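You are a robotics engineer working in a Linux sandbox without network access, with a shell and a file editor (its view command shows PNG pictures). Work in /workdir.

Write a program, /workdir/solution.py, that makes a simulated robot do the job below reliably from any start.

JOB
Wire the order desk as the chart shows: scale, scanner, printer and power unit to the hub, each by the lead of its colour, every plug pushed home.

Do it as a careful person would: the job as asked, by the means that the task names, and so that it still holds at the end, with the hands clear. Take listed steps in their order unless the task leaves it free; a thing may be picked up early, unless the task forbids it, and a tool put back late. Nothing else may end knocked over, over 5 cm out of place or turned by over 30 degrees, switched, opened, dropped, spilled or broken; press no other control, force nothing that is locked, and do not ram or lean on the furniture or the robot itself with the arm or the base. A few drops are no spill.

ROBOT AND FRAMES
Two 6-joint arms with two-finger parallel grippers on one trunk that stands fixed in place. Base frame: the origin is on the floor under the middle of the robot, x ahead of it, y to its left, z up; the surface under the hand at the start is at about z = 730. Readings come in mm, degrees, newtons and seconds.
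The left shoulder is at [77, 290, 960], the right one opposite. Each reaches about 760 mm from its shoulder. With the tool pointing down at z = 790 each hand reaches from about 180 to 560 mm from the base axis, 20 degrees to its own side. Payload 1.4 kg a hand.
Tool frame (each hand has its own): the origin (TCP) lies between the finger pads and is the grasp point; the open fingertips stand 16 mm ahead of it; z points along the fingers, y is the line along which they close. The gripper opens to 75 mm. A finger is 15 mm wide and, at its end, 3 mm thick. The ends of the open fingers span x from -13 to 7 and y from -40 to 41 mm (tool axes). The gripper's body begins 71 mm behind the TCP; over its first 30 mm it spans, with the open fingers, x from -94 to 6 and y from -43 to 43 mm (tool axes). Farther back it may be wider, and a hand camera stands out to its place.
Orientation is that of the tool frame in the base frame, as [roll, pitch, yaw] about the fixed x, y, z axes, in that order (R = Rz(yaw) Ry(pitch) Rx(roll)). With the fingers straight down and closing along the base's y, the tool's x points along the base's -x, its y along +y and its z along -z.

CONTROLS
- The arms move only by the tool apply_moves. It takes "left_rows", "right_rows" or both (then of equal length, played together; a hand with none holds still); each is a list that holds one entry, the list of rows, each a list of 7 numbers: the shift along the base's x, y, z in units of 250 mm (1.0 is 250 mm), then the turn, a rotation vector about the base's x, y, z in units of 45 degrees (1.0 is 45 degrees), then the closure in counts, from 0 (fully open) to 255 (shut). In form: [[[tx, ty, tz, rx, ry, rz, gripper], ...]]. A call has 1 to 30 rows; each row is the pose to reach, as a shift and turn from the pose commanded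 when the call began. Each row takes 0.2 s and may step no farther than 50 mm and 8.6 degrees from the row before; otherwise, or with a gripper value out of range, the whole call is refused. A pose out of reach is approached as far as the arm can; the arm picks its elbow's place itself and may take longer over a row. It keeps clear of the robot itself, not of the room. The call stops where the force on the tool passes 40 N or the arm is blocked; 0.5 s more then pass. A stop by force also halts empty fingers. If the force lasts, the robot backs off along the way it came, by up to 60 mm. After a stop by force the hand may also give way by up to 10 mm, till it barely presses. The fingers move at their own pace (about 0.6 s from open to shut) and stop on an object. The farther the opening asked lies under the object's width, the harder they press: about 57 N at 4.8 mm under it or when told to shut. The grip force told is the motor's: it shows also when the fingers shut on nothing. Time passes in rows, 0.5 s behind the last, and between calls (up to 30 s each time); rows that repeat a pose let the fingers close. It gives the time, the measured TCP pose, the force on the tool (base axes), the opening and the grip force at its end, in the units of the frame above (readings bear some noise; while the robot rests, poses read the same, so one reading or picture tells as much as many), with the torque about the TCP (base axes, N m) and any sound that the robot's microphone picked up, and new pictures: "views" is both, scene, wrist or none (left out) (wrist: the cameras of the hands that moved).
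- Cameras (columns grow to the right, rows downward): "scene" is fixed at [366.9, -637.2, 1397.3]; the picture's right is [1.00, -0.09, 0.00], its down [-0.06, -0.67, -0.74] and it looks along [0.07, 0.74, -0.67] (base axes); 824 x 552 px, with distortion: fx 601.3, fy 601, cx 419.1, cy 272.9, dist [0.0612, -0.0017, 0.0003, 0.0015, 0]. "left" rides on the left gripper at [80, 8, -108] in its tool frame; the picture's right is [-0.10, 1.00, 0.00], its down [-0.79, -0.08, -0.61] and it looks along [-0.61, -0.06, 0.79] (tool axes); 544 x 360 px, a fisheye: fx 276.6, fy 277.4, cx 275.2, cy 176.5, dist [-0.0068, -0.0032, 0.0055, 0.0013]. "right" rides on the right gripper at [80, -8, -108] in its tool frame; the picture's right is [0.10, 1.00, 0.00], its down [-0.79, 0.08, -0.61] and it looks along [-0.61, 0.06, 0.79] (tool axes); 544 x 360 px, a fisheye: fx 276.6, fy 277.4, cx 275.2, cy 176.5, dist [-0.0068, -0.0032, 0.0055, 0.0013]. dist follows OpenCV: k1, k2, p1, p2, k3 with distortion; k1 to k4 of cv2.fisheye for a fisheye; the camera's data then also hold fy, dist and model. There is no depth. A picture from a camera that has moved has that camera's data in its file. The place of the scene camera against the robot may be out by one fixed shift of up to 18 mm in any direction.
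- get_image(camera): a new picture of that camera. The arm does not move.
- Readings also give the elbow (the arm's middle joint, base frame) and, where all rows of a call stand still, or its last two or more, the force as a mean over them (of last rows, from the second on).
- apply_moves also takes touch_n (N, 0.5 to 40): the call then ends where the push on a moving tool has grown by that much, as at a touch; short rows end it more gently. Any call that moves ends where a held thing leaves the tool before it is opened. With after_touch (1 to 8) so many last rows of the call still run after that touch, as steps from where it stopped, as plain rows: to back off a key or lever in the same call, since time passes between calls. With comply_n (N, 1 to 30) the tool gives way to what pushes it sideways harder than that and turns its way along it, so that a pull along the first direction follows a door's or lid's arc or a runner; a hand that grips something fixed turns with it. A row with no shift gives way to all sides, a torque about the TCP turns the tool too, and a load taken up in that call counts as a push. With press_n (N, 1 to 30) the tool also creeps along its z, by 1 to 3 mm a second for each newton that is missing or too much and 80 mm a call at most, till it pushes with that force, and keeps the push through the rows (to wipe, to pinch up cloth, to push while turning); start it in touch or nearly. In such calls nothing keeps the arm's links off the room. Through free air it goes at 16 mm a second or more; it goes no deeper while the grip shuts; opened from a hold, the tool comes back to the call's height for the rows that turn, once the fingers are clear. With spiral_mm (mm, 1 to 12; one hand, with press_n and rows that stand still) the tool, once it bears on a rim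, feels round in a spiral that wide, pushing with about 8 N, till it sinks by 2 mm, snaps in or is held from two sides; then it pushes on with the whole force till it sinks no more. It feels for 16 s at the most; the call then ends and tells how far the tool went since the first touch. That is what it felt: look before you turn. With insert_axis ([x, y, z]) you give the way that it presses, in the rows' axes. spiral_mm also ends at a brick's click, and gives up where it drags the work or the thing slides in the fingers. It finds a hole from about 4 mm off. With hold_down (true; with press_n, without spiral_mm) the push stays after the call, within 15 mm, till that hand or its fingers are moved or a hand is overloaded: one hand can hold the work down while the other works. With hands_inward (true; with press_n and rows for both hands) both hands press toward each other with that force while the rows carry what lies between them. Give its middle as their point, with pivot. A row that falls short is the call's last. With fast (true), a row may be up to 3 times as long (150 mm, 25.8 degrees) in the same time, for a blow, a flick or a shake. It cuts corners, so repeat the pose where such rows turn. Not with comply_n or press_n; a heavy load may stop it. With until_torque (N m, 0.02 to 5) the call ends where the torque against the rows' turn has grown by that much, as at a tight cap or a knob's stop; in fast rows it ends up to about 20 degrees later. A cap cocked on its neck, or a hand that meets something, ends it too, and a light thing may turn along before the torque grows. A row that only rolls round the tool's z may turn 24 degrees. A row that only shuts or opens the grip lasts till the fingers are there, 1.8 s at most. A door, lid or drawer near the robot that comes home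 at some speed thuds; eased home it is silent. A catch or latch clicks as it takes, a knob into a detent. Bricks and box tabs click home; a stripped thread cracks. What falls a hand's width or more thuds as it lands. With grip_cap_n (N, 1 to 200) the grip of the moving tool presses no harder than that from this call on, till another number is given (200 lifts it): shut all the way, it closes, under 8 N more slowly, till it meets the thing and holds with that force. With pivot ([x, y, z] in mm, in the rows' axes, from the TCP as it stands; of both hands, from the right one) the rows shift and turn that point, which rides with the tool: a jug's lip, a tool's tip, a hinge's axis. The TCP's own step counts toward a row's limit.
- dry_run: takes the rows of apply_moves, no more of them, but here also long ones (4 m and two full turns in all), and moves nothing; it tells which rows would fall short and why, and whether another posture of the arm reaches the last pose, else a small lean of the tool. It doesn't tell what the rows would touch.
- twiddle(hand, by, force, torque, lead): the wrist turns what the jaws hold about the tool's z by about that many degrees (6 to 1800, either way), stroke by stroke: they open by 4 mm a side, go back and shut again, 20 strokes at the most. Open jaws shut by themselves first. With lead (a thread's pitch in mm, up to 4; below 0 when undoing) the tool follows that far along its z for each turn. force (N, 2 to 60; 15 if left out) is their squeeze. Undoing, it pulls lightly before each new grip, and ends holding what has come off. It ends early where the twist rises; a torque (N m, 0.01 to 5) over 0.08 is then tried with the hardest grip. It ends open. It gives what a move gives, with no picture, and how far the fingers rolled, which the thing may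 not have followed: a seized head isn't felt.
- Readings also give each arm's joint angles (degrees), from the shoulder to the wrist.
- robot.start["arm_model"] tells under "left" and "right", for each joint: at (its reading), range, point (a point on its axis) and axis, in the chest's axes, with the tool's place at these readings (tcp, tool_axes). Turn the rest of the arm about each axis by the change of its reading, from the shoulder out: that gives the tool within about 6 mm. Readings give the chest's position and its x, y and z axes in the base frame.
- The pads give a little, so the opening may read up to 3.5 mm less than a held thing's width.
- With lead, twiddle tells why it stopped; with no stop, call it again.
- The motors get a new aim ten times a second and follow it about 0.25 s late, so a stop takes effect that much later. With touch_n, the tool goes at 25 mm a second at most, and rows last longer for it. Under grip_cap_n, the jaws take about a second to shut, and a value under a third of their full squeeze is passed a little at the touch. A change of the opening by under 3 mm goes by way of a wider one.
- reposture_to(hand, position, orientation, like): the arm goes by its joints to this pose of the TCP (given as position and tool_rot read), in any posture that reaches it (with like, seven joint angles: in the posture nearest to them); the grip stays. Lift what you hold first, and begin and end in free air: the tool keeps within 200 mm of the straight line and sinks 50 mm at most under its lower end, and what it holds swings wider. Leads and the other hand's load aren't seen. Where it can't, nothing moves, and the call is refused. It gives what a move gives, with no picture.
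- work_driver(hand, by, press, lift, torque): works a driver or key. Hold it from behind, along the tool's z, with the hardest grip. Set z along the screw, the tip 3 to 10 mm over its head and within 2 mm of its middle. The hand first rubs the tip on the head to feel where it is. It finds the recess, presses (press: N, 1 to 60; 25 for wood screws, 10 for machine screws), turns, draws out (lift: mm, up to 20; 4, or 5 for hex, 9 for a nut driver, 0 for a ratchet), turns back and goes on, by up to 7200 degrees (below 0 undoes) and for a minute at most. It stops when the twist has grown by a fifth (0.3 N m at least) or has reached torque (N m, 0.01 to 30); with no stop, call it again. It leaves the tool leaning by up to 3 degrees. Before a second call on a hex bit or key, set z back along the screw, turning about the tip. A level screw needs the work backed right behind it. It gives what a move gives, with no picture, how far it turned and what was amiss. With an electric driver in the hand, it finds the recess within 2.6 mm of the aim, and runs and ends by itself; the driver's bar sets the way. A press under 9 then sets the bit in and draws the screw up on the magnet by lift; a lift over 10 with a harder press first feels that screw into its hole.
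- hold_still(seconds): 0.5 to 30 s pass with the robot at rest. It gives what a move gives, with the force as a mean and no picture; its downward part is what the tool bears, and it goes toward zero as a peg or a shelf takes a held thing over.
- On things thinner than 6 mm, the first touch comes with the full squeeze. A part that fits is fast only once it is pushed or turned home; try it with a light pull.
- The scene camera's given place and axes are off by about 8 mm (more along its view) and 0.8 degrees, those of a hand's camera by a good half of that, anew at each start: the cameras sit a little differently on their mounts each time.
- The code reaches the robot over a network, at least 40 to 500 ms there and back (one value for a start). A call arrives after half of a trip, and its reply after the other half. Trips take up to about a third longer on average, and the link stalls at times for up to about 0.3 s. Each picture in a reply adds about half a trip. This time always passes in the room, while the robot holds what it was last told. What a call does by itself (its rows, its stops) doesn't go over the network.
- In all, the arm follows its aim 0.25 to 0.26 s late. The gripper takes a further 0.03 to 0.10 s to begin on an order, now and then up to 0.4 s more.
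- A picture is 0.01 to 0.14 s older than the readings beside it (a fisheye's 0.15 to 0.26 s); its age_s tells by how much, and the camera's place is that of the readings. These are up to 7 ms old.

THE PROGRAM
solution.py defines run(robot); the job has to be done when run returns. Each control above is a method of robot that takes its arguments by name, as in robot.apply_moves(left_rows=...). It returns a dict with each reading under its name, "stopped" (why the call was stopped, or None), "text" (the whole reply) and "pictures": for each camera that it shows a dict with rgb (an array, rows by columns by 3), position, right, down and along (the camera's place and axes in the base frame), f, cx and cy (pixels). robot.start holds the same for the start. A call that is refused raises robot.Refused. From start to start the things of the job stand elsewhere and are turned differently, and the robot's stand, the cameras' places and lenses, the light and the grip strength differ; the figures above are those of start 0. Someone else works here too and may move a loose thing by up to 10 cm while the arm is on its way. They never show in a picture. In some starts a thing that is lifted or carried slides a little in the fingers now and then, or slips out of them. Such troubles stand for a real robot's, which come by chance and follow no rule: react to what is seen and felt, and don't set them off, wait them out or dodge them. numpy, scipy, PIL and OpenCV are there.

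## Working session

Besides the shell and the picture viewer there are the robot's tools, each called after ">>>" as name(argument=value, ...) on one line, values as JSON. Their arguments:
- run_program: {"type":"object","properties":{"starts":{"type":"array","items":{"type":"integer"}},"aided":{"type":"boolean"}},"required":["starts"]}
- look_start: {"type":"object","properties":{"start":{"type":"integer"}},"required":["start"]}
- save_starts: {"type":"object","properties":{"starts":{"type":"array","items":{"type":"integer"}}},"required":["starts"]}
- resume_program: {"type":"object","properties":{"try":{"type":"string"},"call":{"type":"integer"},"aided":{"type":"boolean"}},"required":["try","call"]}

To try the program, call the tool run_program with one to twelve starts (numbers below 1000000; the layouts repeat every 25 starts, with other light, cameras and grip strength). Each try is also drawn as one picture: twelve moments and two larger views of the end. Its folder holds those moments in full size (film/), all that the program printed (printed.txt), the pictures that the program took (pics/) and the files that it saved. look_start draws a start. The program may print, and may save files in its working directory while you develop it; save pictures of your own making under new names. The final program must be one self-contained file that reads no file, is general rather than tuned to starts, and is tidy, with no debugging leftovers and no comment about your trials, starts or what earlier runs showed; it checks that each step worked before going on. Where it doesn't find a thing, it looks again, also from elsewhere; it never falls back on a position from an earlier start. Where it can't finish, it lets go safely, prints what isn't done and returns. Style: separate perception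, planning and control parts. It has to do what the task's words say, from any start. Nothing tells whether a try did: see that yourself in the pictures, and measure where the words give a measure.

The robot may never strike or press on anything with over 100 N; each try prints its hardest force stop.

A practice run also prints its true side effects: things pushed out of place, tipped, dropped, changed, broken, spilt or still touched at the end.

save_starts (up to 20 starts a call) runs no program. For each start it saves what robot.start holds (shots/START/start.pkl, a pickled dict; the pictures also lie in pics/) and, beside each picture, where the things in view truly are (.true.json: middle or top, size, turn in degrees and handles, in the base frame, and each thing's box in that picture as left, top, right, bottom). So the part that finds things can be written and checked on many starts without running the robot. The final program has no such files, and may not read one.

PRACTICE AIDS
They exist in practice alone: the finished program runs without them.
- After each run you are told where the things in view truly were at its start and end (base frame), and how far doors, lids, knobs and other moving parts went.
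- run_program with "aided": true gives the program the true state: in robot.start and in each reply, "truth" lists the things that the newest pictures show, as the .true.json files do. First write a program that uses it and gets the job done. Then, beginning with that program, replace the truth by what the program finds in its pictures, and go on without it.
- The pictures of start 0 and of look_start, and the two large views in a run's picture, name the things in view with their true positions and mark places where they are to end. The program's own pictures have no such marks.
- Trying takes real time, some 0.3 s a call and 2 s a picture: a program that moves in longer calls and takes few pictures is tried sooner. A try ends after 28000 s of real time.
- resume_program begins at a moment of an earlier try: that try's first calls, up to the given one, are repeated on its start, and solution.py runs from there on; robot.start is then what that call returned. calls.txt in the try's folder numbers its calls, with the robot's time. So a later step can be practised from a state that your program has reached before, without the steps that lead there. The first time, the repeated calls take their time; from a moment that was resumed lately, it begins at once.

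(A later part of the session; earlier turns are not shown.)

```bash
cd /workdir; ls; wc -l src/*.py *.py; cat src/a_head.py src/b_things.py src/b_zarm.py
```

```text
A.pkl
A_keep.pkl
T.pkl
T0.pkl
__pycache__
ba0.py
ba1.pkl
ba1.py
ba2.py
banks.py
boot.py
build_t.py
build_t2.py
build_t3.py
cal_plug.py
cal_plug2.py
clean_t.py
dev.py
exp.py
fr.py
fr2.py
fr3.py
fr4.py
geo.py
head.py
head2.py
headviews.pkl
inh.py
kin.py
lay.py
lib.py
meas_t.py
mont.py
pics
runs
sets.pkl
shots
solution.py
src
start0
top.py
v
   78 src/a_head.py
   70 src/b_print.py
   88 src/b_things.py
   44 src/b_zarm.py
   82 src/c_view.py
  118 src/d_fronts.py
   62 src/e_hand.py
  153 src/f_desk.py
   88 src/g_plugs.py
  118 src/k_hand.py
   18 ba0.py
   27 ba1.py
   21 ba2.py
   27 banks.py
   18 boot.py
   19 build_t.py
   21 build_t2.py
   94 build_t3.py
   30 cal_plug.py
   26 cal_plug2.py
   50 clean_t.py
   27 dev.py
   91 exp.py
   19 fr.py
   22 fr2.py
    9 fr3.py
   20 fr4.py
   26 geo.py
   13 head.py
   15 head2.py
   17 inh.py
   21 kin.py
   14 lay.py
   29 lib.py
   25 meas_t.py
   13 mont.py
   18 solution.py
   15 top.py
 1646 total
"""Wires the order desk: four leads, eight plugs, each pushed home in the socket of its colour.

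The arms' readings are off by degrees, so every fine measure is taken from a hand camera: the print
on the devices' fronts tells where the camera is, and a plug's outline tells where the plug is.
Units are mm and degrees. The file has four parts: models, perception, planning and control.
"""
import base64
import zlib
from dataclasses import dataclass, field

import cv2
import numpy as np
from scipy import ndimage
from scipy.spatial.transform import Rotation


# ======================================================================================
# Geometry
# ======================================================================================

def turn(vector):
    """Rotation matrix of a rotation vector in degrees."""
    return cv2.Rodrigues(np.radians(np.asarray(vector, float)))[0]


def turn_vector(matrix):
    return Rotation.from_matrix(matrix).as_rotvec(degrees=True)


def heading(yaw, pitch=0.0, roll=0.0):
    """Axes of a thing whose x points along yaw, raised by pitch."""
    return turn([0, 0, yaw]) @ turn([0, -pitch, 0]) @ turn([roll, 0, 0])


def yaw_of(vector):
    return float(np.degrees(np.arctan2(vector[1], vector[0])))


def wrap(angle):
    return (angle + 180.0) % 360.0 - 180.0


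def unit(vector):
    return vector / (np.linalg.norm(vector, axis=-1, keepdims=True) + 1e-12)


class Pose:
    """A rigid frame: its axes R (columns) and its origin p."""

    def __init__(self, R=None, p=(0.0, 0.0, 0.0)):
        self.R = np.eye(3) if R is None else np.asarray(R, float)
        self.p = np.asarray(p, float)

    def __matmul__(self, other):
        return Pose(self.R @ other.R, self.R @ other.p + self.p)

    @property
    def inv(self):
        return Pose(self.R.T, -self.R.T @ self.p)

    def out(self, points):
        """Points of this frame, in the outer one."""
        return np.asarray(points, float) @ self.R.T + self.p

    def into(self, points):
        return (np.asarray(points, float) - self.p) @ self.R

    def shifted(self, by):
        return Pose(self.R, self.p + by)

    def nudged(self, step, about=None):
        """Turned by step[:3] about a point (the origin if none), then shifted by step[3:]."""
        about = self.p if about is None else about
        R = turn(step[:3])
        return Pose(R @ self.R, about + R @ (self.p - about) + step[3:])

    def step_to(self, other):
        return np.r_[turn_vector(other.R @ self.R.T), other.p - self.p]


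# ======================================================================================
# Models of the things
# ======================================================================================

DESK_Z = 730.0
SOCKET_HEIGHT = 40.0
STRIP_HEIGHT = 22.5
PRINT_GRAIN = 0.5
PRINT_TOP, PRINT_BOTTOM = 66.0, 4.0


class Front:
    """A device's front, in the frame of the body that it belongs to (y to the left, z up).

    Hub, scanner and power unit are screwed down in one line and make up one body, the bank.
    `rows` are the lines of print (first, last, height) besides the sockets' own words and strips.
    """

    def __init__(self, name, body, left, right, sockets, rows):
        self.name, self.body, self.left, self.right, self.sockets = name, body, left, right, sockets
        self.pale = body != "bank"
        packed = np.frombuffer(zlib.decompress(base64.b64decode(PRINT[name])), np.uint8)
        levels = np.stack([packed >> shift & 3 for shift in (6, 4, 2, 0)], 1)
        self.ink = levels.reshape(-1, round((left - right) / PRINT_GRAIN)).astype(np.float32) / 3
        self.outline = np.array([(u, v) for u in np.linspace(left, right, 5) for v in (PRINT_BOTTOM, PRINT_TOP)])
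        patches = []
        for middle in sockets.values():
            patches += [(middle + side, STRIP_HEIGHT, 7, 6.5) for side in (-14, 14)]
            patches += [(middle + side, 58.5, 7, 6.5) for side in (-13, -4.5, 4.5, 13)]
            patches += [(middle, SOCKET_HEIGHT, 10, 8)]
        for first, last, height in rows:
            patches += [(u, height, 7, 6.5) for u in np.linspace(first, last, int(abs(last - first) / 9) + 2)]
        self.patches = np.array(patches, float)


FRONTS = {front.name: front for front in (
    Front("hub", "bank", 92, -92, {"red": 69.0, "yellow": 23.0, "blue": -23.0, "white": -69.0}, [(45, -45, 10.5)]),
    Front("scanner", "bank", 171, 111, {"red": 141.0}, [(163, 119, 10.5)]),
    Front("power", "bank", -119, -163, {"white": -141.0}, [(-134, -148, 10.5)]),
    Front("printer", "printer", 22, -88, {"blue": 0.0}, [(-10, -77, 10.5)]),
    Front("scale", "scale", 142, -22, {"yellow": 0.0}, [(102, 25, 11), (136, 72, 30), (136, 72, 54)]),
)}
BODIES = {"bank": FRONTS["hub"], "printer": FRONTS["printer"], "scale": FRONTS["scale"]}


class Shape:
    """A kind of plug. Its frame lies in the shoulder of its body; x points along the metal tip."""

    BOOT = 10.0

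    def __init__(self, name, length, width, height, tip, tip_width, round_body=False):
        self.name, self.length, self.width, self.height = name, length, width, height
        self.tip, self.tip_width, self.round = tip, tip_width, round_body
        angles = np.radians(np.arange(0, 360, 15) + 7.5)
        circle = np.stack([np.cos(angles), np.sin(angles)], 1)
        bevel = 1.0
        corner = np.array([width, height]) / 2 - bevel
        rim = circle * (width / 2 - bevel) if round_body else np.sign(circle) * corner
        self.body = np.vstack([self._ring(x, rim + circle * bevel * grow) for x, grow in
                               ((0, 0.3), (-0.3, 0.75), (-bevel, 1), (bevel - length, 1), (0.3 - length, 0.75), (-length, 0.3))])
        self.boot = np.vstack([self._ring(-length, circle * 4.0), self._ring(-length - self.BOOT, circle * 3.0)])
        self.tail = np.vstack([self._ring(-length - self.BOOT - x, circle * 2.3) for x in (0, 8)])

    @staticmethod
    def _ring(x, points):
        return np.column_stack([np.full(len(points), float(x)), points])


USB_A = Shape("USB-A", 27.0, 16.2, 9.2, 10, 12)
USB_C = Shape("USB-C", 26.7, 13.3, 8.3, 7, 8.3)
JACK = Shape("jack", 28.3, 11.55, 11.55, 14, 3.5, round_body=True)
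BARREL = Shape("barrel", 28.5, 11.9, 11.9, 10, 5.5, round_body=True)
NETWORK = Shape("network", 27.0, 14.25, 11.1, 14, 11.7)

# The chart: for each lead, its two sockets from left to right, with the plug that each takes.
WIRING = {
    "red": (("scanner", JACK), ("hub", USB_A)),
    "white": (("hub", BARREL), ("power", BARREL)),
    "yellow": (("scale", USB_C), ("hub", USB_A)),
    "blue": (("hub", NETWORK), ("printer", NETWORK)),
}

# A finger's corners in the tool frame, y counted outward from its pad.
FINGER = np.array([(6, 0, 16), (6, 2.4, 16), (-4.5, 0, 16), (-4.5, 2.4, 16), (6, 7.5, -10), (6, 0, -10),
                   (6, 24.5, -49), (6, 25.5, -68), (6, 0, -68), (-45, 0, -40), (-45, 20, -60), (-18, 0, -3)], float)
FINGER_PIECES = ((0, 1, 2, 3, 4, 5, 11), (4, 5, 6, 7, 8, 9, 10, 11))


class Linkage:
    """An arm's kinematics, and its joints as springs with friction. Poses are as read."""

    JOINTS = [0, 1, 3, 4, 5, 6]
    STIFFNESS = np.radians([80.0, 80.0, 80.0, 10.0, 10.0, 10.0]) * 1000
    DEAD_BAND = np.array([0.18, 0.43, 0.30, 0.33, 0.24, 0.24])

    def __init__(self, start, side):
        model, chest = start["arm_model"][side], np.array(start["chest position"])
        self.at = np.array(model["at"])[self.JOINTS]
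        self.range = np.array(model["range"], float)[self.JOINTS]
        self.points = np.array(model["point"])[self.JOINTS] + chest
        self.axes = unit(np.array(model["axis"], float)[self.JOINTS])
        self.rest = Pose(Rotation.from_matrix(np.array(model["tool_axes"]).T).as_matrix(), model["tcp"] + chest)

    def chain(self, angles):
        """The tool's pose, and each joint's axis and point, at these angles."""
        link, axes, points = Pose(), [], []
        for axis, point, angle in zip(self.axes, self.points, angles - self.at):
            axes.append(link.R @ axis)
            points.append(link.out(point))
            link = link @ Pose().nudged(np.r_[axis * angle, 0, 0, 0], point)
        return link @ self.rest, np.array(axes), np.array(points)

    def pose(self, angles):
        return self.chain(angles)[0]

    def solve(self, pose, angles):
        """Joint angles for a pose, starting from near ones."""
        for _ in range(30):
            tool, axes, points = self.chain(angles)
            jacobian = np.vstack([axes.T, np.radians(np.cross(axes, tool.p - points)).T])
            step = np.linalg.solve(jacobian.T @ jacobian + 1e-4 * np.eye(6), jacobian.T @ tool.step_to(pose))
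            angles = angles + step * min(1.0, 25 / (np.abs(step).max() + 1e-9))
            if np.abs(step).max() < 0.002:
                break
        return angles

    def wind_up(self, angles, force, point):
        """How far the joints' aims must lead their angles for the tool to exert a force at a point."""
        _, axes, points = self.chain(angles)
        return np.cross(axes, point - points) @ force / self.STIFFNESS
```

```bash
cd /workdir; cat src/c_view.py src/d_fronts.py src/e_hand.py
```

```text
# ======================================================================================
# Perception: cameras
# ======================================================================================

class Lens:
    """Fisheye projection of a hand camera, with the ray of every pixel."""

    def __init__(self, picture):
        self.f = np.array([picture["f"], picture["fy"]])
        self.c = np.array([picture["cx"], picture["cy"]])
        self.k = np.asarray(picture["dist"], float)
        self.height, self.width = picture["rgb"].shape[:2]
        grid = np.stack(np.meshgrid(np.arange(self.width), np.arange(self.height)), -1)
        self.rays = self.ray(grid)
        self.usable = np.linalg.norm(grid - self.c, axis=-1) < 0.535 * self.width

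    def _stretch(self, angle):
        a = angle * angle
        return 1 + a * (self.k[0] + a * (self.k[1] + a * (self.k[2] + a * self.k[3])))

    def pixel(self, points):
        radius = np.hypot(points[..., 0], points[..., 1]) + 1e-9
        angle = np.minimum(np.arctan2(radius, points[..., 2]), 1.7)
        return points[..., :2] * (angle * self._stretch(angle) / radius)[..., None] * self.f + self.c

    def ray(self, pixels):
        flat = (np.asarray(pixels, float) - self.c) / self.f
        radius = np.linalg.norm(flat, axis=-1) + 1e-9
        angle = radius
        for _ in range(5):
            angle = radius / self._stretch(angle)
        return np.concatenate([flat * (np.sin(angle) / radius)[..., None], np.cos(angle)[..., None]], -1)

    def holds(self, pixels, margin=0.0):
        return ((pixels[..., 0] >= margin) & (pixels[..., 0] <= self.width - 1 - margin)
                & (pixels[..., 1] >= margin) & (pixels[..., 1] <= self.height - 1 - margin)
                & (np.linalg.norm(pixels - self.c, axis=-1) < 0.535 * self.width - margin))


def read_tool(reply, side):
    R = Rotation.from_euler("xyz", reply[side + "_tool_rot"], degrees=True).as_matrix()
    return Pose(R, reply[side + "_position"])


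def read_camera(picture):
    axes = np.array([picture["right"], picture["down"], picture["along"]], float).T
    return Pose(Rotation.from_matrix(axes).as_matrix(), picture["position"])


class View:
    """One picture of a hand camera. `camera` is the best estimate of where it truly was."""

    def __init__(self, lens, picture, tool, gap):
        self.lens = lens
        self.rgb = picture["rgb"].astype(np.float32)
        self.read = read_camera(picture)
        self.camera = self.read
        self.tool = tool
        self.gap = gap
        self.located = False
        self.spread = None
        self.matches = {}
        self.hidden = np.zeros(self.rgb.shape[:2], bool)
        self.bright = self.rgb.max(2)
        self.dark = 255.0 - self.rgb.min(2)

    def pixel(self, points):
        return self.lens.pixel(self.camera.into(points))

    def on_level(self, pixels, z):
        rays = self.lens.ray(pixels) @ self.camera.R.T
        return self.camera.p + rays * ((z - self.camera.p[2]) / np.minimum(rays[..., 2], -1e-3))[..., None]


def sample(image, pixels, outside=0.0):
    """Bilinear values of an image at an array of pixels."""
    grid = np.ascontiguousarray(pixels, np.float32)
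    grid = grid.reshape(-1, grid.shape[-2], 2)
    values = cv2.remap(image, grid, None, cv2.INTER_LINEAR, borderValue=outside)
    return values.reshape(pixels.shape[:-1] + image.shape[2:])


# ======================================================================================
# Perception: the devices' fronts, and the camera's place from them
# ======================================================================================

def front_pose(place):
    """Frame of a front at (x, y, yaw): x into the device, y to the left, z up from the desk."""
    return Pose(heading(place[2]), [place[0], place[1], DESK_Z])


def on_front(spots):
    """(left, up) on a front as points of its frame."""
    spots = np.asarray(spots, float)
    return np.concatenate([np.zeros(spots.shape[:-1] + (1,)), spots], -1)


def draw_front(view, front, pose, margin):
    """The front's print as the camera would see it, in a window of the picture: (ink, corner)."""
    outline = view.pixel(pose.out(on_front(front.outline)))
    low = np.maximum(np.floor(outline.min(0)) - margin, 0).astype(int)
    high = np.minimum(np.ceil(outline.max(0)) + margin, [view.lens.width, view.lens.height]).astype(int)
    eye = pose.inv @ view.camera
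    if np.any(high - low < 8) or eye.p[0] > -20:
        return None, low
    rays = view.lens.rays[low[1]:high[1], low[0]:high[0]] @ eye.R.T
    spots = eye.p[1:] + rays[..., 1:] * (-eye.p[0] / np.maximum(rays[..., 0], 1e-3))[..., None]
    sight = np.array([0.0, np.clip(eye.p[1], front.right, front.left), SOCKET_HEIGHT]) - eye.p
    reach = np.linalg.norm(sight)
    slant = np.sqrt(1 - np.minimum((sight[1:] / reach) ** 2, 0.95))
    blur = 0.5 * reach / view.lens.f[0] / slant / PRINT_GRAIN
    ink = cv2.GaussianBlur(np.pad(front.ink, 8), (0, 0), blur[0], sigmaY=blur[1])
    drawn = sample(ink, (np.array([front.left, PRINT_TOP]) - spots) / PRINT_GRAIN + 7.5)
    return cv2.GaussianBlur(drawn, (0, 0), 0.7), low


def likeness_maps(view, front, pose, reach):
    """For each patch of the print in sight: its spot, its expected pixel, its correlation by shift."""
    drawn, corner = draw_front(view, front, pose, 8)
    if drawn is None:
        return []
    seen = view.dark if front.pale else view.bright
    seen = cv2.copyMakeBorder(seen, reach, reach, reach, reach, cv2.BORDER_REPLICATE)
    middles, halves = front.patches[:, :2], front.patches[:, 2:]
    corners = middles[:, None] + halves[:, None] * np.array([[-1, -1], [-1, 1], [1, 1], [1, -1]])
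    corners = view.pixel(pose.out(on_front(corners)))
    expected = view.pixel(pose.out(on_front(middles)))
    sizes = np.maximum(np.round(0.5 * (np.abs(corners - expected[:, None]).max(1)
                                       + np.abs(corners - expected[:, None]).mean(1))), 4).astype(int)
    across = np.linalg.norm(corners[:, 0] - corners[:, 3], axis=1) / (2 * halves[:, 0])
    maps = []
    for spot, pixel, half, scale in zip(middles, expected, sizes, across):
        low, high = np.round(pixel).astype(int) - half, np.round(pixel).astype(int) + half + 1
        if scale < 0.4 or not view.lens.holds(pixel, half.max() + 1) or np.any(low < corner):
            continue
        patch = drawn[low[1] - corner[1]:high[1] - corner[1], low[0] - corner[0]:high[0] - corner[0]]
        if patch.shape != tuple((high - low)[::-1]) or patch.std() < 0.02:
            continue
        if view.hidden[low[1]:high[1], low[0]:high[0]].mean() > (0.03 if reach < 6 else 0.8):
            continue
        window = seen[low[1]:high[1] + 2 * reach, low[0]:high[0] + 2 * reach]
        maps.append((spot, pixel, cv2.matchTemplate(window, patch, cv2.TM_CCOEFF_NORMED)))
    return maps


def fine_peak(likeness, row, column):
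    """Sub-pixel offset of a correlation peak and the square root of its weight, or None."""
    if not (0 < row < len(likeness) - 1 and 0 < column < len(likeness) - 1):
        return None
    n = likeness[row - 1:row + 2, column - 1:column + 2].astype(float)
    if n[1, 1] < n.max():
        return None
    slope = np.array([n[1, 2] - n[1, 0], n[2, 1] - n[0, 1]]) / 2
    mixed = (n[0, 2] + n[2, 0] - n[0, 0] - n[2, 2]) / 4
    bend = np.array([[2 * n[1, 1] - n[1, 0] - n[1, 2], mixed], [mixed, 2 * n[1, 1] - n[0, 1] - n[2, 1]]])
    sharpness, axes = np.linalg.eigh(bend)
    sharpness = np.maximum(sharpness, 1e-4)
    offset = axes @ np.clip(axes.T @ slope / sharpness, -0.8, 0.8)
    noise = np.sqrt(0.15 ** 2 + 0.05 * (1.01 - n[1, 1]) / sharpness)
    return offset, axes.T / noise[:, None]


def match_front(view, front, pose, reach):
    """Patches of the print found within `reach` pixels of their place: (spots, pixels, weights)."""
    maps = likeness_maps(view, front, pose, reach)
    if not maps:
        return None
    slack, middle = reach, np.array([reach, reach])
    if reach >= 6:
        slack = 4
        votes = sum(np.maximum(ndimage.maximum_filter(m, 5) - 0.5, 0) ** 2 for _, _, m in maps)
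        middle = np.array(np.unravel_index(np.argmax(cv2.GaussianBlur(votes, (0, 0), 1.0)), votes.shape))
    low = np.maximum(middle - slack, 0)
    found = []
    for spot, pixel, likeness in maps:
        near = likeness[low[0]:middle[0] + slack + 1, low[1]:middle[1] + slack + 1]
        row, column = low + np.unravel_index(np.argmax(near), near.shape)
        peak = fine_peak(likeness, row, column) if likeness[row, column] > 0.72 else None
        if peak is not None:
            found.append((spot, pixel + peak[0] + [column - reach, row - reach], peak[1]))
    if len(found) < (4 if reach >= 6 else 2):
        return None
    return tuple(np.array(column) for column in zip(*found))


def least_squares(residuals, start, information, mean, rounds=6, scale=2.0):
    """Gauss-Newton with a Gaussian prior and Cauchy weights on groups of residuals (rows)."""
    x = np.array(start, float)
    for _ in range(rounds):
        r = residuals(x)
        weight = 1 / np.sqrt(1 + (r ** 2).sum(1, keepdims=True) / scale ** 2)
        J = np.stack([((residuals(x + 0.01 * e) - r) * weight).ravel() / 0.01 for e in np.eye(len(x))], 1)
        total = J.T @ J + information
        step = np.linalg.solve(total, information @ (mean - x) - J.T @ (r * weight).ravel())
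        x += step
        if np.abs(step).max() < 0.01:
            break
    return x, np.linalg.inv(total)


# ======================================================================================
# Perception: the hand in its own camera
# ======================================================================================

def fill_hull(canvas, pixels, value=1):
    hull = cv2.convexHull(np.round(pixels * 16).astype(np.int32))
    cv2.fillConvexPoly(canvas, hull, value, cv2.LINE_8, 4)


def finger_points(gap, sign):
    return FINGER * [1, sign, 1] + [0, sign * gap / 2, 0]


def draw_fingers(lens, mount, gap, zoom=1):
    """The fingers' silhouette for a camera that sits at `mount` in the tool frame."""
    canvas = np.zeros((lens.height * zoom, lens.width * zoom), np.uint8)
    for sign in (-1, 1):
        pixels = (lens.pixel(mount.into(finger_points(gap, sign))) + 0.5) * zoom - 0.5
        for piece in FINGER_PIECES:
            fill_hull(canvas, pixels[list(piece)])
    return canvas


def hidden_by_hand(lens, mount, gap):
    canvas = draw_fingers(lens, mount, gap)
    reach = max(gap / 2 + 24, 44)
    body = np.array([(x, y, z) for y in np.linspace(-reach, reach, 7) for x, z in ((6, -67), (-30, -130))], float)
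    fill_hull(canvas, lens.pixel(mount.into(body)))
    return (cv2.dilate(canvas, np.ones((3, 3), np.uint8)) > 0) | ~lens.usable


def fit_mount(views, nominal):
    """Where the camera truly sits on the hand, from pictures of the fingertips against the desk."""
    mount = nominal
    for reach in (26, 4, 3):
        tips, pixels = [], []
        for view in views:
            drawn = cv2.resize(draw_fingers(view.lens, mount, view.gap, 4).astype(np.float32),
                               (view.lens.width, view.lens.height), interpolation=cv2.INTER_AREA)
            drawn = cv2.GaussianBlur(1 - drawn, (0, 0), 0.8)
            light = view.bright
            for sign in (-1, 1):
                tip = np.array([6, sign * (view.gap / 2 + 1.2), 12])
                pixel = view.lens.pixel(mount.into(tip))
                x, y = np.round(pixel).astype(int)
                window = light[y - 14 - reach:y + 15 + reach, x - 12 - reach:x + 13 + reach]
                likeness = cv2.matchTemplate(window, drawn[y - 14:y + 15, x - 12:x + 13], cv2.TM_CCOEFF_NORMED)
                row, column = np.unravel_index(np.argmax(likeness), likeness.shape)
                peak = fine_peak(likeness, row, column) if likeness.max() > 0.75 else None
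                if peak is not None:
                    tips.append(tip)
                    pixels.append(pixel + peak[0] + [column - reach, row - reach])
        if len({np.sign(tip[1]) for tip in tips}) < 2:
            return None
        tips, pixels, lens = np.array(tips), np.array(pixels), views[0].lens
        step, _ = least_squares(lambda x: (lens.pixel(nominal.nudged(x).into(tips)) - pixels) / 0.3,
                                nominal.step_to(mount), np.diag(1 / np.repeat([0.3, 4.0], 3) ** 2), np.zeros(6),
                                rounds=12, scale=10.0 if reach > 6 else 2.0)
        mount = nominal.nudged(step)
    return mount
```

```bash
cd /workdir; cat src/f_desk.py src/g_plugs.py src/k_hand.py
```

```text
# ======================================================================================
# Perception: the map of the desk
# ======================================================================================

def tints(view):
    """For each colour of lead, a picture of how strongly a pixel shows it (about 0 to 1)."""
    if not hasattr(view, "tints"):
        rays = view.lens.rays[::6, ::6] @ view.camera.R.T
        reach = (DESK_Z - view.camera.p[2]) / np.minimum(rays[..., 2], -1e-3)
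        ground = view.camera.p + rays * reach[..., None]
        on_desk = ((ground[..., 0] > 230) & (ground[..., 0] < 480) & (np.abs(ground[..., 1]) < 380)
                   & ~view.hidden[::6, ::6])
        coarse = view.rgb[::6, ::6]
        grey = np.median(coarse[on_desk if on_desk.sum() > 100 else view.lens.usable[::6, ::6]], axis=0)
        r, g, b = np.moveaxis(view.rgb / grey, -1, 0)
        floor = np.maximum(np.maximum(r, g), b) + 0.15
        view.balanced = view.rgb / grey
        view.tints = {"red": (r - np.maximum(g, b) - np.abs(g - b)) / floor,
                      "yellow": (np.minimum(r, g) - b - 0.5 * np.abs(r - g)) / floor,
                      "blue": (b - r - 0.5 * np.maximum(g - b, 0)) / floor,
                      "white": np.minimum(np.minimum(r, g), b) - 1.0}
    return view.tints


def strip_blobs(view, colour):
    """Pixels of the flat blobs of a colour that may be a socket's strip."""
    mask = ((tints(view)[colour] > 0.25) & ~view.hidden).astype(np.uint8)
    _, _, stats, centres = cv2.connectedComponentsWithStats(mask)
    return [centre for (_, _, w, h, area), centre in zip(stats[1:], centres[1:])
            if 20 < area < 1500 and 9 < w < 90 and w > 1.2 * h and area > 0.3 * w * h]


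def guess_front(view, front):
    """Likely places of a front, best first, from the strips of its colours and the print round them."""
    seen = view.dark if front.pale else view.bright
    seen = cv2.GaussianBlur(seen, (0, 0), 0.7)
    ink = np.minimum(seen - cv2.blur(cv2.erode(seen, np.ones((15, 15))), (15, 15)), 50) * ~view.hidden
    grain, slack = 1.25, 3
    wanted = cv2.resize(front.ink, None, fx=PRINT_GRAIN / grain, fy=PRINT_GRAIN / grain, interpolation=cv2.INTER_AREA)
    wanted = cv2.GaussianBlur(wanted, (0, 0), 0.8)
    lefts = front.left - grain * (np.arange(-slack, wanted.shape[1] + slack) + 0.5)
    ups = PRINT_TOP - grain * (np.arange(-slack, wanted.shape[0] + slack) + 0.5)
    spots = on_front(np.stack(np.meshgrid(lefts, ups), -1))
    guesses = []
    for colour, left in front.sockets.items():
        for pixel in strip_blobs(view, colour) if colour != "white" else ():
            best = (0.0, None)
            for lift in (np.arange(-4, 5, 2) if view.located else np.arange(-24, 25, 3)):
                strip = view.on_level(pixel, DESK_Z + STRIP_HEIGHT + lift)
                if not (350 < strip[0] < 720 and abs(strip[1]) < 520):
                    continue
                for yaw in (np.arange(-36, 37, 4) if front.pale else np.arange(-9, 10, 3)):
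                    R = heading(yaw)
                    pose = Pose(R, strip - R @ [0, left, STRIP_HEIGHT])
                    likeness = cv2.matchTemplate(sample(ink, view.pixel(pose.out(spots))), wanted, cv2.TM_CCOEFF_NORMED)
                    if likeness.max() > best[0]:
                        best = (likeness.max(), np.array([pose.p[0], pose.p[1], yaw]))
            if best[0] > 0.4:
                guesses.append(best)
    return [place for _, place in sorted(guesses, key=lambda guess: -guess[0])]


class Desk:
    """The fronts' places (x, y, yaw) with their joint covariance, refined by every picture."""

    def __init__(self):
        self.names = []
        self.places = np.zeros((0, 3))
        self.covariance = np.zeros((0, 0))

    def copy(self):
        other = Desk()
        other.names, other.places, other.covariance = list(self.names), self.places.copy(), self.covariance.copy()
        return other

    def pose(self, name):
        return front_pose(self.places[self.names.index(name)])

    def socket(self, name, colour):
        """Frame of a socket's mouth, x pointing into it."""
        return self.pose(FRONTS[name].body) @ Pose(None, [0, FRONTS[name].sockets[colour], SOCKET_HEIGHT])

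    def add(self, name, place):
        self.names.append(name)
        self.places = np.vstack([self.places, place])
        self.covariance = np.pad(self.covariance, (0, 3))
        self.loosen(name, 15.0, 5.0)

    def forget(self, name):
        index = self.names.index(name)
        keep = np.arange(len(self.covariance)) // 3 != index
        self.covariance = self.covariance[np.ix_(keep, keep)]
        self.places = np.delete(self.places, index, 0)
        del self.names[index]

    def loosen(self, name, shift, swing):
        index = 3 * self.names.index(name) + np.arange(3)
        self.covariance[index, index] += np.array([shift, shift, swing]) ** 2

    def locate(self, view, doubt):
        """Moves view.camera to where the print says it was; `doubt` is its (degrees, mm) beforehand."""
        if not self.names:
            return False
        guess, pivot = view.camera, view.tool.p
        size = 6 + self.places.size
        information = np.zeros((size, size))
        information[:6, :6] = np.diag(1 / np.repeat(doubt, 3) ** 2)
        information[6:, 6:] = np.linalg.inv(self.covariance + np.diag(np.tile([0.05, 0.05, 0.02], len(self.names)) ** 2))
        mean = np.r_[np.zeros(6), self.places.ravel()]
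        x, covariance, matches = mean, None, {}

        def misses(x, name):
            spots, pixels, weights = matches[name]
            index = 6 + 3 * self.names.index(FRONTS[name].body)
            points = guess.nudged(x[:6], pivot).into(front_pose(x[index:index + 3]).out(on_front(spots)))
            return np.einsum("nij,nj->ni", weights, view.lens.pixel(points) - pixels)

        for reach in (26 if doubt[0] > 1.0 else 12, 8, 3, 2):
            view.camera = guess.nudged(x[:6], pivot)
            places = dict(zip(self.names, x[6:].reshape(-1, 3)))
            matches = {name: match_front(view, front, front_pose(places[front.body]), reach)
                       for name, front in FRONTS.items() if front.body in places}
            matches = {name: match for name, match in matches.items() if match is not None}
            if sum(len(match[0]) for match in matches.values()) < 5:
                view.camera = guess
                return False
            for scale in ((30.0, 8.0, 3.0) if reach > 6 else (2.0,)):
                x, covariance = least_squares(lambda x: np.vstack([misses(x, name) for name in matches]),
                                              x, information, mean, 3, scale)
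        good = {name: int((np.linalg.norm(misses(x, name), axis=1) < 3).sum()) for name in matches}
        if sum(good.values()) < 7:
            view.camera = guess
            return False
        view.camera, view.spread, view.located = guess.nudged(x[:6], pivot), covariance[:6, :6], True
        view.matches, view.good = matches, good
        self.places, self.covariance = x[6:].reshape(-1, 3), covariance[6:, 6:]
        return True

    def discover(self, view, doubt):
        """Adds the fronts that a picture shows and the map lacks."""
        for name, front in BODIES.items():
            if name in self.names:
                continue
            for place in guess_front(view, front)[:2]:
                trial, before = self.copy(), dict(vars(view))
                trial.add(name, place)
                if trial.locate(view, (1.1, 3.0) if view.located else doubt) \
                        and view.good.get(front.name, 0) >= min(0.65 * len(front.patches), 16):
                    vars(self).update(vars(trial))
                    break
                vars(view).update(before)


# ======================================================================================
# Perception: plugs
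# ======================================================================================

def contrast(view, colour):
    """A picture in which a lead of this colour is brighter than anything round it."""
    tints(view)
    r, g, b = np.moveaxis(view.balanced, -1, 0)
    mixes = {"red": lambda: r - (g + b) / 2, "yellow": lambda: (r + g) / 2 - b,
             "blue": lambda: b - r, "white": lambda: np.minimum(np.minimum(r, g), b)}
    return np.ascontiguousarray(mixes[colour](), np.float32)


def outline(view, shape, pose, count=56):
    """Points of the body's silhouette: (points in the plug's frame, their pixels, outward normals)."""
    pixels = view.pixel(pose.out(shape.body))
    ring = cv2.convexHull(pixels.astype(np.float32), returnPoints=False).ravel()
    ring = np.r_[ring, ring[0]]
    run = np.r_[0, np.cumsum(np.linalg.norm(np.diff(pixels[ring], axis=0), axis=1))]
    at = (np.arange(count) + 0.5) * run[-1] / count
    points = np.stack([np.interp(at, run, axis) for axis in shape.body[ring].T], 1)
    ahead, behind = (np.stack([np.interp((at + d) % run[-1], run, axis) for axis in pixels[ring].T], 1) for d in (1, -1))
    normals = unit(ahead - behind)[:, ::-1] * [1, -1]
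    pixels = view.pixel(pose.out(points))
    normals *= np.sign(((pixels - pixels.mean(0)) * normals).sum())
    boot = cv2.convexHull(view.pixel(pose.out(np.vstack([shape.boot, shape.tail]))).astype(np.float32))
    free = np.array([cv2.pointPolygonTest(boot, (float(x), float(y)), True) < -1.5 for x, y in pixels + normals])
    return points[free], pixels[free], normals[free]


def find_edges(view, image, shape, pose, reach, held):
    """Where the silhouette is seen: (points in the plug's frame, seen pixels, normals), and the share seen."""
    points, pixels, normals = outline(view, shape, pose)
    usable = view.lens.holds(pixels, reach + 2)
    if not held:
        usable &= sample(view.hidden.astype(np.float32), pixels[None])[0] == 0
    points, pixels, normals = points[usable], pixels[usable], normals[usable]
    if len(points) < 8:
        return None, 0.0
    steps = np.arange(-reach - 2, reach + 2.01, 0.25)
    along = normals[:, ::-1] * [1, -1]
    profiles = sum(sample(image, pixels[:, None] + normals[:, None] * steps[:, None] + along[:, None] * side)
                   for side in (-1, 0, 1)) / 3
    fall = -ndimage.gaussian_filter1d(profiles, 3.0, axis=1, order=1)[:, 7:-7] * 4
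    steps = steps[7:-7]
    best = np.argmax(fall * np.exp(-0.5 * (steps / (1.2 * reach)) ** 2), axis=1)
    rows = np.arange(len(best))
    for _ in range(4):
        best = np.clip(best, 1, len(steps) - 2)
        best += np.argmax(np.stack([fall[rows, best + d] for d in (-1, 0, 1)]), 0) - 1
    inner = (best > 0) & (best < len(steps) - 1)
    best = np.clip(best, 1, len(steps) - 2)
    before, peak, after = (fall[rows, best + d] for d in (-1, 0, 1))
    offsets = steps[best] + 0.125 * np.clip((after - before) / np.maximum(2 * peak - before - after, 1e-9), -1, 1)
    strong = inner & (peak > max(0.25 * np.percentile(peak, 75), 0.025))
    return (points[strong], (pixels + normals * offsets[:, None])[strong], normals[strong]), len(points)


def fit_plug(views, colour, shape, guess, doubt, held=False, reaches=(6, 3, 2)):
    """Fits a plug's pose to its silhouette in pictures.

    `doubt` is the spread of the guess in the plug's own axes: three turns about the middle of its
    body, three shifts. Returns the pose and the share of the silhouette that agrees with it.
    """
    middle = np.array([-shape.length / 2, 0, 0])
    images = [contrast(view, colour) for view in views]
    information = np.diag(1 / np.asarray(doubt, float) ** 2)
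    x, share = np.zeros(6), 0.0

    def posed(x):
        return guess @ Pose().nudged(x, middle)

    for reach in reaches:
        found = [(view, *find_edges(view, image, shape, posed(x), reach, held)) for view, image in zip(views, images)]
        found = [entry for entry in found if entry[1] is not None and len(entry[1][0])]
        if not found:
            return guess, 0.0

        def misses(x):
            pose = posed(x)
            return np.concatenate([((view.pixel(pose.out(points)) - pixels) * normals).sum(1)
                                   for view, (points, pixels, normals), _ in found])[:, None] / 0.5

        x, _ = least_squares(misses, x, information, np.zeros(6), 4, 0.7 * reach)
        share = (np.abs(misses(x)) < 1.6).sum() / sum(entry[2] for entry in found)
    return posed(x), float(share)


# ======================================================================================
# Control: one arm
# ======================================================================================

def between(start, end, most_mm, most_degrees):
    """Poses in even steps from start (left out) to end."""
    step = start.step_to(end)
    count = int(max(1, np.ceil(np.linalg.norm(step[3:]) / most_mm), np.ceil(np.linalg.norm(step[:3]) / most_degrees)))
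    return [start.nudged(step * (k + 1) / count) for k in range(count)]


def counts_for(gap):
    return float(np.clip(255.0 * (1 - gap / 75.0), 0, 255))


class Hand:
    """One arm with its gripper and camera. Its methods take and give true poses, not read ones."""

    def __init__(self, robot, side):
        self.robot, self.side = robot, side
        self.sign = 1 if side == "left" else -1
        self.linkage = Linkage(robot.start, side)
        picture = robot.start["pictures"][side]
        self.lens = Lens(picture)
        self._note(robot.start)
        self.aim = self.goal = self.read
        self.free_moves = 0
        self.counts = 0.0
        self.error = np.zeros(6)
        self.fixed_at = None
        self.nominal_mount = self.mount = self.read.inv @ read_camera(picture)
        self.mount_steps = []

    def _note(self, reply):
        self.reply = reply
        self.read = read_tool(reply, self.side)
        self.angles = self.linkage.solve(self.read, np.array(reply[self.side + "_joint angles"])[Linkage.JOINTS])
        self.gap = reply[self.side + "_finger_gap"]
        self.force = np.array(reply.get(self.side + "_mean force", reply[self.side + "_contact_force"]))

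    @property
    def tool(self):
        return self.read.nudged(self.error)

    def as_read(self, pose):
        return pose.nudged(-self.error)

    def _play(self, aims, **options):
        """Sends aims as rows, with rows between those that lie far apart. Returns why the arm stopped."""
        aims = [pose for start, end in zip([self.aim] + aims, aims) for pose in between(start, end, 48, 8.3)]
        for first in range(0, len(aims), 30):
            part = aims[first:first + 30]
            rows = [[*map(float, step[3:] / 250), *map(float, step[:3] / 45), self.counts]
                    for step in map(self.aim.step_to, part)]
            self._note(self.robot.apply_moves(**{self.side + "_rows": [rows]}, **options))
            self.aim = part[-1]
            if self.reply["stopped"]:
                self.aim, self.goal, self.free_moves = self.read, self.read, 0
                break
        return self.reply["stopped"]

    def follow(self, poses, forces=None, point=None, **options):
        """Goes through poses, one a row, leading each joint by its dead band and by what the forces need."""
        angles, aims = self.angles, []
        lead = np.zeros(6)
        for index, pose in enumerate(poses):
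            self.goal = self.as_read(pose)
            before, angles = angles, self.linkage.solve(self.goal, angles)
            lead = np.clip(lead + (angles - before) * 6, -1, 1)
            aim = angles + lead * Linkage.DEAD_BAND
            if forces is not None:
                aim = aim + self.linkage.wind_up(angles, forces[index], self.linkage.pose(angles).out(point))
            aims.append(self.goal @ self.linkage.pose(angles).inv @ self.linkage.pose(aim))
        return self._play(aims, **options)

    def move(self, *waypoints, pace=40.0, rest=0, free=True, **options):
        """Goes along straight lines; `pace` is in mm a row. A free move also teaches where the aim truly is."""
        poses = [self.goal.nudged(self.error)]
        for waypoint in waypoints:
            poses += between(poses[-1], waypoint, pace, 7.0)
        stopped = self.follow(poses[1:] + poses[-1:] * rest, **options)
        miss = self.goal.step_to(self.read)
        if free and not stopped and np.linalg.norm(miss[3:]) < 10:
            self.free_moves += 1
            self.aim = self.aim.nudged(miss * max(0.8 / self.free_moves, 0.2))
        return stopped

    def shift(self, by, **options):
        return self.move(self.goal.nudged(self.error).shifted(by), **options)

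    def grip(self, gap, **options):
        self.counts = counts_for(gap)
        return self._play([self.aim], **options)

    def picture(self):
        view = View(self.lens, self.robot.get_image(camera=self.side)["pictures"][self.side], self.tool, self.gap)
        if self.gap > 30:
            mount = fit_mount([view], self.nominal_mount) if len(self.mount_steps) < 7 else None
            if mount is not None:
                self.mount_steps.append(self.nominal_mount.step_to(mount))
                self.mount = self.nominal_mount.nudged(np.median(self.mount_steps, axis=0))
        view.camera = self.tool @ self.mount
        view.hidden = hidden_by_hand(self.lens, self.mount, self.gap)
        return view

    def look(self, desk):
        """A picture, placed by the fronts in it; that also renews the arm's error."""
        view = self.picture()
        near = self.fixed_at is not None and np.abs(self.fixed_at.step_to(self.read) / [1, 1, 1, 8, 8, 8]).max() < 12
        doubt = (0.7, 2.0) if near else (2.5, 3.0)
        desk.locate(view, doubt)
        desk.discover(view, doubt)
        if view.located:
            self.error = self.read.step_to(view.camera @ self.mount.inv)
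            self.fixed_at = self.read
        return view
```

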